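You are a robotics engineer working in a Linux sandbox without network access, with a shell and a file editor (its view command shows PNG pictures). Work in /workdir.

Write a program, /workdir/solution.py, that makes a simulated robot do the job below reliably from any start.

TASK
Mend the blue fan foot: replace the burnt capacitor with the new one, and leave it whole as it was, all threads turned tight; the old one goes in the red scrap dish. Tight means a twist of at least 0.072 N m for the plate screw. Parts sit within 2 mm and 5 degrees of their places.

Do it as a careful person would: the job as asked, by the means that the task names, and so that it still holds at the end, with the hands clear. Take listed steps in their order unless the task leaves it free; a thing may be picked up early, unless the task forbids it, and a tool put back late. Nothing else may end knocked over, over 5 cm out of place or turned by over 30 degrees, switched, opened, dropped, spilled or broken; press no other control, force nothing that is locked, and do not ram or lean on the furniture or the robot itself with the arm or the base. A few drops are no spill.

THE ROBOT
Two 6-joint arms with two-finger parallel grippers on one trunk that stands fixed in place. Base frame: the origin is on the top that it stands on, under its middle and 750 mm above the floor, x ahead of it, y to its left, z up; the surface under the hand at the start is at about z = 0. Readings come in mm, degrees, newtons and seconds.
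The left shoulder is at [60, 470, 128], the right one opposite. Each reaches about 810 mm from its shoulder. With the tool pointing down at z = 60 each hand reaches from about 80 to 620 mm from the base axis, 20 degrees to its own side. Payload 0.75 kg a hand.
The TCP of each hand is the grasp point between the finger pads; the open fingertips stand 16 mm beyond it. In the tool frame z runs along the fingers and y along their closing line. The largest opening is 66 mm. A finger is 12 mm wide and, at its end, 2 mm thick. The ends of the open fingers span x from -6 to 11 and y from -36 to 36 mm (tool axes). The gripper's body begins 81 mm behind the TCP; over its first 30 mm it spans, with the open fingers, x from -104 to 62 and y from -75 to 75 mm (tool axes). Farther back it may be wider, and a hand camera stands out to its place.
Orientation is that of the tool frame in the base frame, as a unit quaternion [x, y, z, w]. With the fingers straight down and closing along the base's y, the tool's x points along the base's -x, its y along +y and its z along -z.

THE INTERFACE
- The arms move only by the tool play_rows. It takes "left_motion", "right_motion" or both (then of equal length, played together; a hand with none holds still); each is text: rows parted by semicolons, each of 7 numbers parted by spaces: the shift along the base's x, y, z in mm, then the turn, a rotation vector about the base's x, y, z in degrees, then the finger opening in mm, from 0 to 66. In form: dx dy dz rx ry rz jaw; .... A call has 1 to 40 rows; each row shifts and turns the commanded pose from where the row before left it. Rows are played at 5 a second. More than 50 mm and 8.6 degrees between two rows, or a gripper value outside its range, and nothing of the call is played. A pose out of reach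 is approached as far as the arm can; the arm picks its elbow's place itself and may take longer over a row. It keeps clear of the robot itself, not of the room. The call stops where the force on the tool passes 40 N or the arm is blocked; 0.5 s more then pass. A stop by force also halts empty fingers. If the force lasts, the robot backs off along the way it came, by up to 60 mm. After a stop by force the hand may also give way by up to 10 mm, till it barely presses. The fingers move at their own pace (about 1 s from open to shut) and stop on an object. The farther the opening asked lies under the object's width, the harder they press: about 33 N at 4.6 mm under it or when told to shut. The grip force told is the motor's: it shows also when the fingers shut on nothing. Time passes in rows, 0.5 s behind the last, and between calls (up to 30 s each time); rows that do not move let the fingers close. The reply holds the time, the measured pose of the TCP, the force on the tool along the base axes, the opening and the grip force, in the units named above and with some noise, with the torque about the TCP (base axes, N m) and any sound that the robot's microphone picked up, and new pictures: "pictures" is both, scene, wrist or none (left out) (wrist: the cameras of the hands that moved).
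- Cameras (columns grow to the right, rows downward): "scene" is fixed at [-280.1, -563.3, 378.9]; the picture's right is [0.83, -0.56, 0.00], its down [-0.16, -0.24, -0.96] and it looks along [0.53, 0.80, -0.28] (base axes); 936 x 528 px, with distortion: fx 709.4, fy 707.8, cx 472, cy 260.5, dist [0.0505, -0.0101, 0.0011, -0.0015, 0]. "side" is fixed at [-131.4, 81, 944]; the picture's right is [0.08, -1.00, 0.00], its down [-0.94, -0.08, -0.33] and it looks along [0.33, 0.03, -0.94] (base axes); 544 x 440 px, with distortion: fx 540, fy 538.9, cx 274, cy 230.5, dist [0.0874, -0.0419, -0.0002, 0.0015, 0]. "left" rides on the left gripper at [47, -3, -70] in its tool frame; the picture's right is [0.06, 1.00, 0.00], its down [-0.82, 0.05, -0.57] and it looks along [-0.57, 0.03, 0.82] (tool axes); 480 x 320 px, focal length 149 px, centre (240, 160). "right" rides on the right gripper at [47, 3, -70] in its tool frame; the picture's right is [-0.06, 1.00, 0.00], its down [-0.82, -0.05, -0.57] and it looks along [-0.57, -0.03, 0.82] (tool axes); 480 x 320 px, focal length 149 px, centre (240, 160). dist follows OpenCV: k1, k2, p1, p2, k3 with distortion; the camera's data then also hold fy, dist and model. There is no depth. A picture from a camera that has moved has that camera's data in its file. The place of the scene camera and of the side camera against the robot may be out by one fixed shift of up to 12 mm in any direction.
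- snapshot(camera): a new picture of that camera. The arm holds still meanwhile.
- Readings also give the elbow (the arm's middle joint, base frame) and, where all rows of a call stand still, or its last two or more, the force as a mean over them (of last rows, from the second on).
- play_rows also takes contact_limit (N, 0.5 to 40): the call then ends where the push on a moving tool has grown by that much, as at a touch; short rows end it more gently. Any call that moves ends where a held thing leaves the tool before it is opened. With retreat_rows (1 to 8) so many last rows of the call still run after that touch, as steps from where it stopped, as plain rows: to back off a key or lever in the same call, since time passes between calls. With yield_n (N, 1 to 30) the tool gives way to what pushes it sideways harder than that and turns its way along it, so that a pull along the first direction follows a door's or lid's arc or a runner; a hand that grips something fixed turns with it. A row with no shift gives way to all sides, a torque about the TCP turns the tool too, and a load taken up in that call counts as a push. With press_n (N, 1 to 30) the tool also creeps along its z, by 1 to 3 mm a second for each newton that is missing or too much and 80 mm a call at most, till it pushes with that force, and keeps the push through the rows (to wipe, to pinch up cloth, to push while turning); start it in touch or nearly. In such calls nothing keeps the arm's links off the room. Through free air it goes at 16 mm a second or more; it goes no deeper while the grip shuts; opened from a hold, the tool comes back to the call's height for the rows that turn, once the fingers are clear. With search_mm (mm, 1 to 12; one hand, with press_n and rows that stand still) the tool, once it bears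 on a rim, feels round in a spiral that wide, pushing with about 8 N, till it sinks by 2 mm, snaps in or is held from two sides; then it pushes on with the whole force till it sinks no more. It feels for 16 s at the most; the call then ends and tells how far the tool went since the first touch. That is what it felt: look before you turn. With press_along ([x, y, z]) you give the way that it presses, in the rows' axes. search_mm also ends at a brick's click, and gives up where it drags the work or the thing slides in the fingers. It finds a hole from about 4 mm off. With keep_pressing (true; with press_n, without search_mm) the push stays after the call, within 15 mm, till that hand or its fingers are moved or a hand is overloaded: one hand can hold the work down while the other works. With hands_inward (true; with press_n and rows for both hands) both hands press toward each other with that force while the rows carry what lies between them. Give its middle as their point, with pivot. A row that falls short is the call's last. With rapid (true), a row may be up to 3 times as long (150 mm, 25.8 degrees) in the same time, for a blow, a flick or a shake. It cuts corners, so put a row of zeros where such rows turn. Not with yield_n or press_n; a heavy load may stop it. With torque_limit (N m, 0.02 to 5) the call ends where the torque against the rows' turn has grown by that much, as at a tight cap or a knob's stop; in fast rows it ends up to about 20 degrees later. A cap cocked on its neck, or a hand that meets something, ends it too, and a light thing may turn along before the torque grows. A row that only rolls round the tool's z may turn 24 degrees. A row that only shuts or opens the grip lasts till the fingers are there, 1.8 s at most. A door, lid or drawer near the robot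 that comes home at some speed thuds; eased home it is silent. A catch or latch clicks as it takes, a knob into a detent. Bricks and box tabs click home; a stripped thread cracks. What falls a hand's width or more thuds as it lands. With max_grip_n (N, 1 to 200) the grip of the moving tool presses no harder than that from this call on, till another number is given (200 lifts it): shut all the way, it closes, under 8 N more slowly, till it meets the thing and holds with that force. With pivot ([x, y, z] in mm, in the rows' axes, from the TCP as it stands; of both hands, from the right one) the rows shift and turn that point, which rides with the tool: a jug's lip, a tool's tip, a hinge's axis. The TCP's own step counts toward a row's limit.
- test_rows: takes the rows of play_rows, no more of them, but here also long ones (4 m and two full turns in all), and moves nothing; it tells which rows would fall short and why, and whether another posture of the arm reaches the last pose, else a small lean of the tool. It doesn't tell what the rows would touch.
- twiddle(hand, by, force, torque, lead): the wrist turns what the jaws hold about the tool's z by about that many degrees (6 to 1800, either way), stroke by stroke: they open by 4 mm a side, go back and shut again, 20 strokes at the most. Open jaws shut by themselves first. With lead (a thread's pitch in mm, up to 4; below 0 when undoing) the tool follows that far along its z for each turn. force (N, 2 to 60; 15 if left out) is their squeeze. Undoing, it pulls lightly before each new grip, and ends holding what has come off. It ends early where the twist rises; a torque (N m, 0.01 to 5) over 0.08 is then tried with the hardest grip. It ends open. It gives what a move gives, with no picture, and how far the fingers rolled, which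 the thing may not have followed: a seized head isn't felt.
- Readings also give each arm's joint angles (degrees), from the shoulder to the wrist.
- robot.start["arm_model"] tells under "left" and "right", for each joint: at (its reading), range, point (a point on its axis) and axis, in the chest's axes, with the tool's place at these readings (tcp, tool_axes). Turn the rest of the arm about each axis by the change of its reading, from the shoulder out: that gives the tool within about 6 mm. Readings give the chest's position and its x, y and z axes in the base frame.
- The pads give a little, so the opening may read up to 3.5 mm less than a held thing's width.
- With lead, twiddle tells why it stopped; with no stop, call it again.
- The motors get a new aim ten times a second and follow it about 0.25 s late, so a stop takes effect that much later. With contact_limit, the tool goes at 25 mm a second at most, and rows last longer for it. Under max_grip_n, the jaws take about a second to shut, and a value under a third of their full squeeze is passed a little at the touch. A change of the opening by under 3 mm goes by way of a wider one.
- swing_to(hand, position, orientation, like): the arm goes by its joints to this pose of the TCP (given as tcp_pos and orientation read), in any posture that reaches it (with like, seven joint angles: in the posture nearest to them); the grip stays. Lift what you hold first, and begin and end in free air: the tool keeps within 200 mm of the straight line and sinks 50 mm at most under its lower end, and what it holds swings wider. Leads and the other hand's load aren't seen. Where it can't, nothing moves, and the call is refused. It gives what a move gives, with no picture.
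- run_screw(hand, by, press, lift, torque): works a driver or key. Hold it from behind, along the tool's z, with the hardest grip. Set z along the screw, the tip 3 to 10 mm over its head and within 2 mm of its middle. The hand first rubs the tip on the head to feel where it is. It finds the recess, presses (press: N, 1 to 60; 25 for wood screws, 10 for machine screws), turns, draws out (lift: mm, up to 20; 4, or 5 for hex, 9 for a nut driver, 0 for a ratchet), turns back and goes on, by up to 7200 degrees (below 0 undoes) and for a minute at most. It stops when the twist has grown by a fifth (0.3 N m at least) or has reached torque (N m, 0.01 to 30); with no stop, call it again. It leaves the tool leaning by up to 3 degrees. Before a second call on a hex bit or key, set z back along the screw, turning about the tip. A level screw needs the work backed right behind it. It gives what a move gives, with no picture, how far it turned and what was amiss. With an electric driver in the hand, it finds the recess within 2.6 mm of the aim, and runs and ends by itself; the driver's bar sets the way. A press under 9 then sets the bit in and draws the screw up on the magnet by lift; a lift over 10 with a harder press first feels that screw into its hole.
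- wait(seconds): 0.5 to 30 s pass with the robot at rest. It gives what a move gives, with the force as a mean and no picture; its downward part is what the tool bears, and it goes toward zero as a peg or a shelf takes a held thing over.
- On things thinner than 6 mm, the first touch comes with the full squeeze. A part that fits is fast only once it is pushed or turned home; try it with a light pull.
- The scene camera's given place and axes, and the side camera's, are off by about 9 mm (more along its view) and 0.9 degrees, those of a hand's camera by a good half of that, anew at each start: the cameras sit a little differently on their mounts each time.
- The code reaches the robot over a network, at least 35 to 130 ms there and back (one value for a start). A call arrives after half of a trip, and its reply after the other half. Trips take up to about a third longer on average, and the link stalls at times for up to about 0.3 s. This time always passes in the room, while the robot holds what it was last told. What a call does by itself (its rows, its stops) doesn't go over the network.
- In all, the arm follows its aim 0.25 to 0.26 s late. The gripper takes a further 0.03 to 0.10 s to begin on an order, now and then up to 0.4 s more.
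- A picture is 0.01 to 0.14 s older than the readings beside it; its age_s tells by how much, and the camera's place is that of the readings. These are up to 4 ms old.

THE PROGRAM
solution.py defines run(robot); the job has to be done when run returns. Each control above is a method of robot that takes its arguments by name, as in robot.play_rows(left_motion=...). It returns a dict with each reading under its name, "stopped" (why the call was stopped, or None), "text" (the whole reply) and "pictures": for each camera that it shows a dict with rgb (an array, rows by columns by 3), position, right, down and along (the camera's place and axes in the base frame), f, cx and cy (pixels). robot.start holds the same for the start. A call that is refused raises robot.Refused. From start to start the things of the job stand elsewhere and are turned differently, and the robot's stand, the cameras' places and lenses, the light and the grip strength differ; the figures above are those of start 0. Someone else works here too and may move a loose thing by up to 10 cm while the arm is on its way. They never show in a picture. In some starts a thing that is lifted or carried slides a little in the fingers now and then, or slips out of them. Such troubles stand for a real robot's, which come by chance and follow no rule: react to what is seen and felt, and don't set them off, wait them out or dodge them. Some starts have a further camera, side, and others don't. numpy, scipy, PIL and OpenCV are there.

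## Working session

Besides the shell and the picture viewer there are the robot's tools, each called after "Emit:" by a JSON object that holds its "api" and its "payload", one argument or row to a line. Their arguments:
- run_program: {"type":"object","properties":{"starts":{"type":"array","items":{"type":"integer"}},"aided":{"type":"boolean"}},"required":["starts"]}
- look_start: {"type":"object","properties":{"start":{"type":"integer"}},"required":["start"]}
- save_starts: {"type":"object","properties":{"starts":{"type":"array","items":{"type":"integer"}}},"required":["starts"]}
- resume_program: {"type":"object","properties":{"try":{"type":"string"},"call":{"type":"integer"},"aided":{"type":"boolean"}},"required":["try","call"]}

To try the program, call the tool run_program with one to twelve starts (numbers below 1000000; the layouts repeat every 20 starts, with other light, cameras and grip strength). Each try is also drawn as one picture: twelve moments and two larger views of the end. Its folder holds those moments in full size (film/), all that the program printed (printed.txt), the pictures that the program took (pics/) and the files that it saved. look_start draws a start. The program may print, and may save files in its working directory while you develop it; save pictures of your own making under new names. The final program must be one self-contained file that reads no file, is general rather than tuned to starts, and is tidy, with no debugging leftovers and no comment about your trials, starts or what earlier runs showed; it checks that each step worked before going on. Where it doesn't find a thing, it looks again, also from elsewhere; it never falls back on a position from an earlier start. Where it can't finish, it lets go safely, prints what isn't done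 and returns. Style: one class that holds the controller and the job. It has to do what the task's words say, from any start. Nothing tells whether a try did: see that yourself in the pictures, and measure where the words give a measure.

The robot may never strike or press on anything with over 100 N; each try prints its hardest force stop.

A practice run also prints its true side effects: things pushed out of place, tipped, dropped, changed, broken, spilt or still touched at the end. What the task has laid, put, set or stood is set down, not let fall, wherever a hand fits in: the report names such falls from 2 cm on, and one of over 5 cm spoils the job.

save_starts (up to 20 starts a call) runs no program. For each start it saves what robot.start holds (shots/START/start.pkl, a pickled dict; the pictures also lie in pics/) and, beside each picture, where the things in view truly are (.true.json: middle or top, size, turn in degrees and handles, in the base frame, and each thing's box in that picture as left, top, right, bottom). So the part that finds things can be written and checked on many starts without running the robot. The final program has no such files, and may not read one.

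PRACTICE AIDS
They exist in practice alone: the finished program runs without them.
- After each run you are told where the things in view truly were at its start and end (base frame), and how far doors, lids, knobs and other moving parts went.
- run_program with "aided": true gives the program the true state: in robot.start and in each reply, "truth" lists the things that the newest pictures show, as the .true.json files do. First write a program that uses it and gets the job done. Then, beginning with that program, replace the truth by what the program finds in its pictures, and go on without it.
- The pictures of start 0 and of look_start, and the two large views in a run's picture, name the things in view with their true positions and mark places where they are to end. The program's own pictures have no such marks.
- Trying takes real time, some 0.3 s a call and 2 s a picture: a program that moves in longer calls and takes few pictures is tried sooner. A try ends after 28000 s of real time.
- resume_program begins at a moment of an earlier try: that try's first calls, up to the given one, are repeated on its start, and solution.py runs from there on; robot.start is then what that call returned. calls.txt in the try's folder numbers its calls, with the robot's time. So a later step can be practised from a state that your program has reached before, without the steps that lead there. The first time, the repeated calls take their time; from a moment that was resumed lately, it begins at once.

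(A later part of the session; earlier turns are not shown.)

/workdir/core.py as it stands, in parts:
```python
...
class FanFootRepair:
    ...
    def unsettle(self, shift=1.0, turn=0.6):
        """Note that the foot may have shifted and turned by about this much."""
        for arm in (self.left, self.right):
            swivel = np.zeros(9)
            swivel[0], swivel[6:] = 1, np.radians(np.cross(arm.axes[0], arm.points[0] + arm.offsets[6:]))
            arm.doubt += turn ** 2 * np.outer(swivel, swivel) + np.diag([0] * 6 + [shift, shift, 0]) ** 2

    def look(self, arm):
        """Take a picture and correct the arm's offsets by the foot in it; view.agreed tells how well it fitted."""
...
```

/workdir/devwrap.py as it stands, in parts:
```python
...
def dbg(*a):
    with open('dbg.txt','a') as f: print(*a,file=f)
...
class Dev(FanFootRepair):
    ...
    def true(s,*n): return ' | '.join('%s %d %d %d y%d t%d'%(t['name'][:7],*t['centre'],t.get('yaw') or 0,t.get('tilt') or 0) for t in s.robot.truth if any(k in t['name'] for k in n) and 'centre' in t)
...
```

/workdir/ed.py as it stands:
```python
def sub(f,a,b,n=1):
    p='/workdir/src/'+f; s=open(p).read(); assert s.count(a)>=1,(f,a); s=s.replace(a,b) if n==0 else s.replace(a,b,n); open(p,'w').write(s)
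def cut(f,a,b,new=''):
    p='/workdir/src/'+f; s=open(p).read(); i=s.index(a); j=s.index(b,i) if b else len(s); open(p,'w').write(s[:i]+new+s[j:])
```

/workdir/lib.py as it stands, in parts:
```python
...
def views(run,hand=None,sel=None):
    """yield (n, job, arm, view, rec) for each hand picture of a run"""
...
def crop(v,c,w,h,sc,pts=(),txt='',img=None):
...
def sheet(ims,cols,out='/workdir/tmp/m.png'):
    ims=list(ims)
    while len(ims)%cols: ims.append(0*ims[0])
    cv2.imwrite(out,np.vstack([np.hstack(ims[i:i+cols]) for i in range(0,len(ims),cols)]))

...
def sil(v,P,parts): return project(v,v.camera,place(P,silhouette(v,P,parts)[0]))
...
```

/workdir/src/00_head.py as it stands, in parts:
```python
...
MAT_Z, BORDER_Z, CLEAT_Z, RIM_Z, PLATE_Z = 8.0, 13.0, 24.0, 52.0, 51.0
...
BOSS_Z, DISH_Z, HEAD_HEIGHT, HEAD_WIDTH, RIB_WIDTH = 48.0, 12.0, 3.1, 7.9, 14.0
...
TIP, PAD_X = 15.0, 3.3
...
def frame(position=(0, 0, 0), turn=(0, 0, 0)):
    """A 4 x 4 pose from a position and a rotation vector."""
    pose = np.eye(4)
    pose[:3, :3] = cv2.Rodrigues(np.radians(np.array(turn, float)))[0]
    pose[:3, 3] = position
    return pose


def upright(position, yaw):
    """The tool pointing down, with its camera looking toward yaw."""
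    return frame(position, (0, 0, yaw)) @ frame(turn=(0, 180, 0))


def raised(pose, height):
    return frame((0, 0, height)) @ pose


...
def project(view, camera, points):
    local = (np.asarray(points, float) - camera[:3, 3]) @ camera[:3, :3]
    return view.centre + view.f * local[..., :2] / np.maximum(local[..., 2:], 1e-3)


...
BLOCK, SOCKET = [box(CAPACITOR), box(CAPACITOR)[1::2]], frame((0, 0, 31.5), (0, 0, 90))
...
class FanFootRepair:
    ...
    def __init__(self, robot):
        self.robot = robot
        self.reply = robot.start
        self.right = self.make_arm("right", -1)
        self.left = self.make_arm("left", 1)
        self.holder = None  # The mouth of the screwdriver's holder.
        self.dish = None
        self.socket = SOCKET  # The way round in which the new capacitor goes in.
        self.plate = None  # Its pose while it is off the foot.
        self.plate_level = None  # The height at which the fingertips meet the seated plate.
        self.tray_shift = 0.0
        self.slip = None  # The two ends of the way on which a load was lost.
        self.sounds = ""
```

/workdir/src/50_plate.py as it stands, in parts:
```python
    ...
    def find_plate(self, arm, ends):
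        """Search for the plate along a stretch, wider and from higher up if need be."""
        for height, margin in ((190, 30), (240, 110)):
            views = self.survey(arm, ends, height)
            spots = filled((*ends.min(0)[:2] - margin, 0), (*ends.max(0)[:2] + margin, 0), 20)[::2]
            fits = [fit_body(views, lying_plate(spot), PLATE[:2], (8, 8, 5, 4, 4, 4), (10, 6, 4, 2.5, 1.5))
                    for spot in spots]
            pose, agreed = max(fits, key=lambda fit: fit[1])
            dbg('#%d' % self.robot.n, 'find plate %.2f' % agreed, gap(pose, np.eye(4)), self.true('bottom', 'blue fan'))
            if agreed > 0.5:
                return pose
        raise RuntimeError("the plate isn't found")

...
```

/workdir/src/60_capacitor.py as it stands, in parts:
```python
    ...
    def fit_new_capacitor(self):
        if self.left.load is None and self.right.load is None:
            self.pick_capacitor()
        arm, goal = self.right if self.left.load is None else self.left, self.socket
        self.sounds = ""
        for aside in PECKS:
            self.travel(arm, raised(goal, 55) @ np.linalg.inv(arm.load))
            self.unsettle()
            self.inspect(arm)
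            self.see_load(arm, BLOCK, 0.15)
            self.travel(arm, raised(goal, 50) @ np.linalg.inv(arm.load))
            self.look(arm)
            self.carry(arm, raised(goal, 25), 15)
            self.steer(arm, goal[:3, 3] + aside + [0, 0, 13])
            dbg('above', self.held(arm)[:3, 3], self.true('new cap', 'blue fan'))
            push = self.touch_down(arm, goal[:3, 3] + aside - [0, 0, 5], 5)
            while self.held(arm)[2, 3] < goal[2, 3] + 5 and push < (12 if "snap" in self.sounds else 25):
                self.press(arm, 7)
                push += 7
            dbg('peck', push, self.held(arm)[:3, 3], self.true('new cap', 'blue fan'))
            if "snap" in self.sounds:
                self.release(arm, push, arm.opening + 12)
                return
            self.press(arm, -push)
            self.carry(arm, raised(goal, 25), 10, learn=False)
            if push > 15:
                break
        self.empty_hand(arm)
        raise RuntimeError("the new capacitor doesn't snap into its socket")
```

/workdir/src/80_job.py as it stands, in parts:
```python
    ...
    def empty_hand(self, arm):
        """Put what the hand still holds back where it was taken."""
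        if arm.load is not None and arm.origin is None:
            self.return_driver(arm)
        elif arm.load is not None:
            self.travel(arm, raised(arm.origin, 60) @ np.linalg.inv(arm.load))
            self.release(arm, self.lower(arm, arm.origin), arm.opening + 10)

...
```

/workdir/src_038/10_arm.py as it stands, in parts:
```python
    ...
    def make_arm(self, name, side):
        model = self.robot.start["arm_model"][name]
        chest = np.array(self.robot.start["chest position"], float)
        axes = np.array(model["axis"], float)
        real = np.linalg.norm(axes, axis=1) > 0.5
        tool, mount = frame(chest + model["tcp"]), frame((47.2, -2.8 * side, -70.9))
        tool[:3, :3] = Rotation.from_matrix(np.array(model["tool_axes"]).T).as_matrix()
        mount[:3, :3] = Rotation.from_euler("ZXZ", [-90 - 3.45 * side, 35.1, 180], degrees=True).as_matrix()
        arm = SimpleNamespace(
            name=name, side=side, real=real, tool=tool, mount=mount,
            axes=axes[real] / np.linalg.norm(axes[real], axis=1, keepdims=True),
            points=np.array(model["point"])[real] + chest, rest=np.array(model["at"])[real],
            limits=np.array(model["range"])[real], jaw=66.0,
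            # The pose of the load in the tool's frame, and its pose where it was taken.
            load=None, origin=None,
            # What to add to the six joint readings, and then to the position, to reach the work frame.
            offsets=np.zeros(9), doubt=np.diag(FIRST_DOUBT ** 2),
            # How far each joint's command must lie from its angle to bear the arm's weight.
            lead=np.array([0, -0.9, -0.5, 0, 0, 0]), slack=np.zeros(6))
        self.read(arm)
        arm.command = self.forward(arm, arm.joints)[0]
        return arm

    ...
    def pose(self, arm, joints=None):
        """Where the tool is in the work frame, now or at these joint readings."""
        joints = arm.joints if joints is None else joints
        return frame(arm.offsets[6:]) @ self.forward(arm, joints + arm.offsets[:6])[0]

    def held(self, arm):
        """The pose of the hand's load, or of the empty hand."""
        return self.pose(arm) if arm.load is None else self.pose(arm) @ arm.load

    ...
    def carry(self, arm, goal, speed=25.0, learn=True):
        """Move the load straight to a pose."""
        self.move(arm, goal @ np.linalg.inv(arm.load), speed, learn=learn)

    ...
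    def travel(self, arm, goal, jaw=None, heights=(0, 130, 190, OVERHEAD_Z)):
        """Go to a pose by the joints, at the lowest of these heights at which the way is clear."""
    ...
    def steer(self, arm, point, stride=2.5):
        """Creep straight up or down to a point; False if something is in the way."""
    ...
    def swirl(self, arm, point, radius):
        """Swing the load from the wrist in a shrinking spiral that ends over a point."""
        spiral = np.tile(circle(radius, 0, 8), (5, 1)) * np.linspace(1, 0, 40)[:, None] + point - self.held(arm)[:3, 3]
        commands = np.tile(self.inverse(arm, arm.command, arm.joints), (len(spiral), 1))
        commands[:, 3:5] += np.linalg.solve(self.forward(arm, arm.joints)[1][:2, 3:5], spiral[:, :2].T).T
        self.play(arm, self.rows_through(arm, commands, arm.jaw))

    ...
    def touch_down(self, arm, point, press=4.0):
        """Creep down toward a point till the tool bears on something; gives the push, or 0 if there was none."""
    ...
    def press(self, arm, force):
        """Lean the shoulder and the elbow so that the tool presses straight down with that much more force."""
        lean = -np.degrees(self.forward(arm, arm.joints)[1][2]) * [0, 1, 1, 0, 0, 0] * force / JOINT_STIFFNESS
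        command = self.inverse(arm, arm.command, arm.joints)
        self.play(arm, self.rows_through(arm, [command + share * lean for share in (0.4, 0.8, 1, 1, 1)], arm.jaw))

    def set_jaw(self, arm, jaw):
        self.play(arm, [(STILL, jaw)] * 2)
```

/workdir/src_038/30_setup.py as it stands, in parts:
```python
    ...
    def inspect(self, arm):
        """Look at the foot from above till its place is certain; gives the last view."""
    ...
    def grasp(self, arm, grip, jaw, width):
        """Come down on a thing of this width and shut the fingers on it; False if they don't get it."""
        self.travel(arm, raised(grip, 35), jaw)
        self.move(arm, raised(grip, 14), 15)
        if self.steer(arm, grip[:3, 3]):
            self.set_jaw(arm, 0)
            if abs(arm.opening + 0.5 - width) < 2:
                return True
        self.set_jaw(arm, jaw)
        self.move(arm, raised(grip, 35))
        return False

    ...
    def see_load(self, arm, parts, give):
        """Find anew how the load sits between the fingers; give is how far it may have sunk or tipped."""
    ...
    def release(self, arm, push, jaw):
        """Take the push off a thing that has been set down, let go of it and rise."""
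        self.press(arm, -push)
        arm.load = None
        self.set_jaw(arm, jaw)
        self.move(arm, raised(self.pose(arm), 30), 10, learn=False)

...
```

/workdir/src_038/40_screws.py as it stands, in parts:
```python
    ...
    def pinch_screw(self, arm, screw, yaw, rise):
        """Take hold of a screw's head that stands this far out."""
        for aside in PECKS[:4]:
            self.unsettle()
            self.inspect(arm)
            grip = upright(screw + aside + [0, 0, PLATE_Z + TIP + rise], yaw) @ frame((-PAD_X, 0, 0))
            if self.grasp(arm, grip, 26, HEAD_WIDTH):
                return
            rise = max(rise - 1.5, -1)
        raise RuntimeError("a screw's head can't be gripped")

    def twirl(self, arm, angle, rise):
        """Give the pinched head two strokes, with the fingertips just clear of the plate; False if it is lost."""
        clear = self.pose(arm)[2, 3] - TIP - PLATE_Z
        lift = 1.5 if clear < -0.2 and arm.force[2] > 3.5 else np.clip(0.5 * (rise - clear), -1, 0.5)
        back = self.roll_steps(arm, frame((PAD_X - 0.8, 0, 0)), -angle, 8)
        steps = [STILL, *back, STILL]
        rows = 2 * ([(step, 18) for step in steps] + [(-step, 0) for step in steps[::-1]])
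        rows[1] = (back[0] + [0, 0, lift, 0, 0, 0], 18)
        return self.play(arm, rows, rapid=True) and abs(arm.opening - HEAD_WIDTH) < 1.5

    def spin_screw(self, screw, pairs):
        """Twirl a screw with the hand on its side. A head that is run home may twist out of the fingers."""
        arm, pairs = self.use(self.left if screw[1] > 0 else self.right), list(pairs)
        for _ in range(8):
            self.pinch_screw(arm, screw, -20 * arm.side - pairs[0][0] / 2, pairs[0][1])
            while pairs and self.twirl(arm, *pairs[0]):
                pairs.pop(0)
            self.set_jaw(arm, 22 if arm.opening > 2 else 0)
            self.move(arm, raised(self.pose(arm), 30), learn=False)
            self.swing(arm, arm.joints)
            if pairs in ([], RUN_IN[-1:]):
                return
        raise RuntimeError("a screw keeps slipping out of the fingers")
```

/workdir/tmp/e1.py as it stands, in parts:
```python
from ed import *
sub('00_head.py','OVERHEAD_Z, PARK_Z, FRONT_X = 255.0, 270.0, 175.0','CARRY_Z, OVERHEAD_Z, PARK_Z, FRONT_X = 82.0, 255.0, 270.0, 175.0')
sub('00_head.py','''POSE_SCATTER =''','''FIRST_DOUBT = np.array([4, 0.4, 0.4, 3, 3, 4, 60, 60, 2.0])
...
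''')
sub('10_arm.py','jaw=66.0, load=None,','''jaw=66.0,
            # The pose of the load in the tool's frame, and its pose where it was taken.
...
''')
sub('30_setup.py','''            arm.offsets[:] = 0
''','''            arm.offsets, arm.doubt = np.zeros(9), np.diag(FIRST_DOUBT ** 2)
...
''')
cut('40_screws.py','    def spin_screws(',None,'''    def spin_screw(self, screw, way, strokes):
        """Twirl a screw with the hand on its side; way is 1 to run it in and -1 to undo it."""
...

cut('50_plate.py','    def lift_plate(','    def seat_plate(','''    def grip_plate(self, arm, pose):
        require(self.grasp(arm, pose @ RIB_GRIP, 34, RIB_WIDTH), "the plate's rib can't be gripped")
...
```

```bash
cd /workdir && cat > tmp/e2.py <<'E'
from ed import *
H,A,S,W,P,C,J='00_head.py','10_arm.py','30_setup.py','40_screws.py','50_plate.py','60_capacitor.py','80_job.py'
sub(A,"            load=None, origin=None,\n","            load=None, origin=None,\n            # The height of the seated plate's top, as this hand's fingertips feel it.\n            level=PLATE_Z,\n")
sub(S,"""        if self.steer(arm, grip[:3, 3]):
            self.set_jaw(arm, 0)""","""        if not self.steer(arm, grip[:3, 3]):
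            self.press(arm, min(4 - arm.force[2], 0))
        if self.pose(arm)[2, 3] < grip[2, 3] + 2.6:
            self.set_jaw(arm, 0)""")
sub(S,"        if agreed > 0.5:\n            arm.load","        if agreed > 0.56:\n            arm.load")
cut(W,"            grip = upright(screw + aside","        raise RuntimeError(\"a screw's head","""            grip = upright(screw + aside + [0, 0, arm.level + TIP + rise], yaw) @ frame((-PAD_X, 0, 0))
            if self.grasp(arm, grip, 26, HEAD_WIDTH):
                short = self.pose(arm)[2, 3] - grip[2, 3]
                arm.level += short if short > 0.7 else 0
                dbg('#%d' % self.robot.n, 'pinch', arm.name, '%.1f %.1f' % (short, arm.level), arm.force)
                return
            rise = max(rise - 1.5, -1)
""")
sub(W,"- TIP - PLATE_Z","- TIP - arm.level")
sub(W,"""                return
        raise RuntimeError("a screw keeps""","""                return
            arm.level -= 0.4
        raise RuntimeError("a screw keeps""")
cut(C,"        self.sounds = \"\"\n        for aside",None,"""        self.travel(arm, raised(goal, 55) @ np.linalg.inv(arm.load))
        self.unsettle()
        self.inspect(arm)
        self.see_load(arm, BLOCK, 0.15)
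        self.travel(arm, raised(goal, 50) @ np.linalg.inv(arm.load))
        self.look(arm)
        self.carry(arm, raised(goal, 25), 15)
        self.steer(arm, raised(goal, 13)[:3, 3])
        self.sounds, below = "", raised(goal, -7)[:3, 3]
        push = self.touch_down(arm, below)
        dbg('peck', push, self.held(arm)[:3, 3], self.true('new cap', 'blue fan'), self.sounds)
        if "snap" not in self.sounds:
            self.swirl(arm, below, 6)
            dbg('peck swirl', self.held(arm)[:3, 3], self.true('new cap', 'blue fan'), self.sounds, arm.force)
            push += self.touch_down(arm, below)
        while push < (12 if "snap" in self.sounds else 18):
            self.press(arm, 7)
            push += 7
        dbg('peck', push, self.held(arm)[:3, 3], self.true('new cap', 'blue fan'), self.sounds)
        if "snap" not in self.sounds:
            self.press(arm, -push)
            self.carry(arm, raised(goal, 25), 10, learn=False)
            self.empty_hand(arm)
            raise RuntimeError("the new capacitor doesn't snap into its socket")
        self.release(arm, push, arm.opening + 12)

""")
E
tail -5 src/60_capacitor.py; PYTHONPATH=. python3 tmp/e2.py; for s in 343 345; do ./sh.sh 039_start$s "scout|spot|fit |plan" 150; done
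```

```text
            if push > 15:
                break
        self.empty_hand(arm)
        raise RuntimeError("the new capacitor doesn't snap into its socket")

#246 scout 1.2 [-96.50 82.00 20.50 0.00 0.00 90.00]
#248 scout 4.5 [154.05 -23.74 12.50 0.00 0.00 162.00]
#249 spot 4.7 [154.05 -23.74 12.50 0.00 0.00 162.00]
 fit 0.64 [155.03 -25.56 12.55 0.00 -0.00 160.78] new cap 340 -65 13 y160 t0
plan right 15.0 [ 0.00 -0.00 0.00]
#252 spot 2.9 [152.17 -24.63 12.50 0.00 0.00 162.00]
 fit 0.59 [153.91 -24.53 11.60 0.01 -0.01 158.05] new cap 340 -65 13 y160 t0
#254 spot 0.0 False
#256 scout 0.0 False
#258 scout 4.2 [154.78 -27.33 12.50 0.00 0.00 162.00]
#260 spot 4.6 [155.24 -25.90 12.50 0.00 0.00 162.00]
 fit 0.90 [155.08 -25.05 12.22 -0.01 -0.07 160.73] new cap 340 -65 13 y160 t0
plan right 15.0 [ 0.00 -0.00 0.00]
#262 spot 2.9 [150.34 -25.08 12.50 0.00 0.00 162.00]
 fit 0.60 [152.16 -24.61 11.80 -0.03 -0.01 158.00] new cap 340 -65 13 y160 t0
#264 spot 3.5 [152.62 -23.18 12.50 0.00 0.00 162.00]
 fit 0.63 [154.01 -23.90 11.63 0.02 -0.00 159.75] new cap 340 -65 13 y160 t0
#238 scout 4.6 [131.50 29.50 12.50 0.00 0.00 90.00]
#239 spot 4.7 [131.50 29.50 12.50 0.00 0.00 90.00]
 fit 0.78 [132.67 27.20 12.54 0.00 0.01 91.82] new cap 320 -15 13 y-86 t0
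plan right 15.0 [180.00 -0.00 0.00]
#242 spot 0.0 False
#244 spot 0.0 False
#247 scout 5.1 [158.00 -45.00 12.50 0.00 0.00 90.00]
#248 spot 0.0 False
#251 scout 0.0 False
#253 scout 4.9 [158.79 -47.65 12.50 0.00 0.00 99.00]
#255 spot 6.4 [160.29 -46.15 12.50 0.00 0.00 90.00]
 fit 0.66 [160.95 -45.44 11.63 -0.00 0.00 92.95] new cap 346 -88 13 y-86 t0
plan right 37.0 [90.00 -0.00 0.00]
#257 spot 4.8 [160.95 -45.44 12.50 0.00 0.00 90.00]
 fit 0.81 [159.36 -45.99 11.75 0.03 0.03 92.63] new cap 346 -88 13 y-86 t0
#259 spot 7.3 [159.36 -45.99 12.50 0.00 0.00 90.00]
 fit 0.77 [159.24 -46.09 10.40 0.03 0.04 91.88] new cap 346 -88 13 y-86 t0
```

```bash
cd /workdir && cat > tmp/x.py <<'E'
from lib import *
ims=[]
for run,sel,P in(('039_start343',(249,252,254,264),frame((154.5,-24.5,12.5),(0,0,160))),('039_start345',(248,),frame((160,-46,12.5),(0,0,92))),('039_start352',(246,),frame((-3,148,20),(0,0,89)))):
  for n,j,a,v,r in views(run,sel=sel):
    ims.append(crop(v,project(v,v.camera,P[:3,3]),110,110,3.5,[sil(v,P,BLOCK)[::4]],n,img=v.colour[...,::-1]*2.2))
sheet(ims,3)
E
./py tmp/x.py
```

```text
(no output)
```

View /workdir/tmp/m.png

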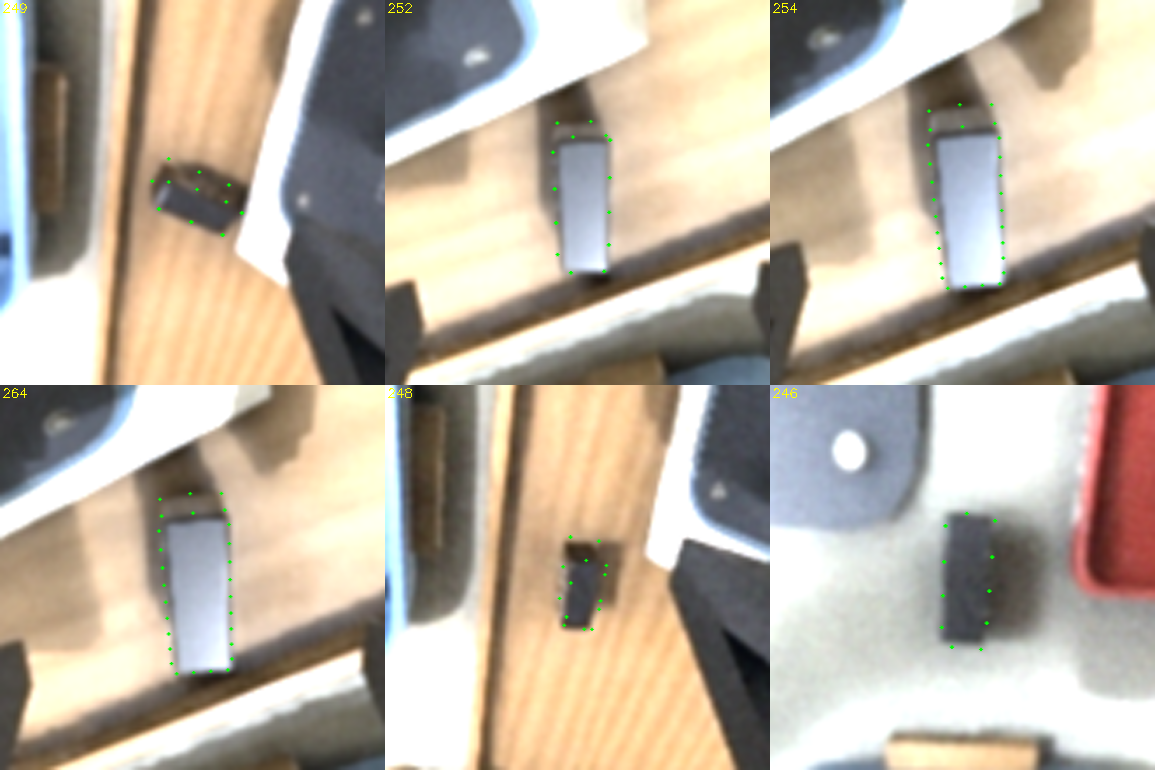

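```bash
cd /workdir && ls && wc -l src/* && cat mk.sh && cat e.py && cat devwrap.py
```

```text
__pycache__
chk.py
core.py
dbg
dev.py
dev2.py
devwrap.py
e.py
ed.py
exp1.py
exp2.py
exp3.py
exp4.py
exp5.py
lib.py
mk.sh
mont.py
pics
plot.py
py
runs
sh.sh
shots
solution.py
src
src_034
src_036
src_038
start0
tmp
vis.py
  300 src/00_head.py
  257 src/10_arm.py
  166 src/20_sight.py
  120 src/30_setup.py
   48 src/40_screws.py
  128 src/50_plate.py
  174 src/60_capacitor.py
   95 src/70_driver.py
   73 src/80_job.py
    3 src/90_tail.py
 1364 total
#!/bin/bash
# mk.sh [experiment file]: build solution.py
cd /workdir
cat src/*.py > core.py
if [ -n "$1" ]; then cat core.py devwrap.py $1 > solution.py; else cp core.py solution.py; fi
python3 -m py_compile solution.py; date
S=int(os.getcwd().split('start')[-1]) if 'start' in os.getcwd() else 0
def main(d):
    d.stage=getattr(d,'stage',0)
    def wrap_(k,step):
        def f(*a):
            d.stage=k
            try: step[1](*a)
            except Exception:
                dbg('#%d'%d.robot.n,'FAIL',k,' < '.join('%s:%d'%(f.name,f.lineno) for f in traceback.extract_tb(__import__('sys').exc_info()[2])[:0:-1]),traceback.format_exc().split('\n')[-2]); d.snap('scene','plate','capac','blue fan','driver'); d.save(); raise
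            d.stage=k+1
            if k in (5,6,7,8,9,13): d.snap('scene'); d.save()
            dbg('#%d'%d.robot.n,'DONE',k,step[1].__name__,d.reply['t'],d.true('plate','capac','blue fan','dish'))
        return (step[0],f,*step[2:])
    A,B=d.steps(),d.last_steps()
    W=[wrap_(k,s) for k,s in enumerate(A+B)]; first=d.stage
    Dev.steps=lambda s: W[first:min(len(A),LAST+1)]
    Dev.last_steps=lambda s: W[max(first,len(A)):LAST+1]
    d.run()
LAST=99

# ---- development wrapper
import pickle, copy, time, os, traceback
def dbg(*a):
    with open('dbg.txt','a') as f: print(*a,file=f)
np.set_printoptions(precision=2, suppress=True, linewidth=200, floatmode='fixed')
class Proxy:
    def __init__(s, robot):
        s.r=robot; s.start=robot.start; s.Refused=robot.Refused; s.log=[robot.start]; s.job=None; s.n=0; s.truth=robot.start.get('truth',[])
    def __getattr__(s, name):
        f=getattr(s.r,name)
        def call(**k):
            if s.job is not None: s.log[-1]['state']=s.job.state()
            rep=f(**k); s.n+=1
            rec=dict(rep); rec['call']=(name,k); rec['n']=s.n; s.log.append(rec)
            if rep.get('truth'): s.truth=rep['truth']
            ex=[l for l in rep['text'].split('\n') if not l.startswith(('left_','right_','chest','t:','left joints','right joints','taken','stops so far'))]
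            if ex: dbg('  !',s.n,name,ex)
            return rep
        return call
class Dev(FanFootRepair):
    def __init__(s, robot, resume=None):
        p=Proxy(robot); super().__init__(p); p.job=s
        if resume:
            for name,n in resume:
                L=pickle.load(open(f'/workdir/runs/{name}/log.pkl','rb')); r=[r for r in L if r.get('n')==n][0]
                if abs([q['t'] for q in L if 't' in q and q.get('n',0)<=n][-1]-robot.start['t'])<3: break
            old=pickle.loads(r['state'])
            for k in ('left','right'): getattr(s,k).__dict__.update(old.pop(k).__dict__)
            s.__dict__.update(old); p.n=n; p.log[0]['n']=n
            if r is not L[-1]:
                prev=pickle.loads([q for q in L if q.get('n')==n-1][0]['state'])
                for k in ('left','right'): getattr(s,k).command=prev[k].command; getattr(s,k).jaw=prev[k].jaw
    def state(s): return pickle.dumps({k:v for k,v in s.__dict__.items() if k not in('robot','reply')})
    def save(s):
        s.robot.log[-1]['state']=s.state(); pickle.dump(s.robot.log,open('log.pkl','wb'))
    def show(s,arm,tag=''):
        P=s.pose(arm)
        dbg('#%d'%s.robot.n,tag,'t',s.reply['t'],P[:3,3],Rotation.from_matrix((P@frame(turn=(0,180,0)))[:3,:3]).as_euler('zxy',degrees=True),'F',arm.force,'Mz',arm.moment[2],'o',arm.opening)
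    def true(s,*n): return ' | '.join('%s %d %d %d y%d t%d'%(t['name'][:7],*t['centre'],t.get('yaw') or 0,t.get('tilt') or 0) for t in s.robot.truth if any(k in t['name'] for k in n) and 'centre' in t)
    def snap(s,a,*n): s.robot.snapshot(camera=a if isinstance(a,str) else a.name); n and dbg('   ',s.true(*n))
    def look(s,arm,*a,**k):
        v=super().look(arm,*a,**k); dbg('#%d'%s.robot.n,'look',arm.name,'%.2f'%v.agreed,v.surprise); return v
    def move(s,arm,goal,*a,**k):
        r=super().move(arm,goal,*a,**k)
        with open('moves.txt','a') as f: print('#%d'%s.robot.n,arm.name,goal[:3,3],gap(s.pose(arm),goal),arm.lead[:3],arm.force,file=f)
        return r
def run(robot):
    d=Dev(robot,globals().get('RESUME'))
    try: main(d)
    finally: d.save()
```

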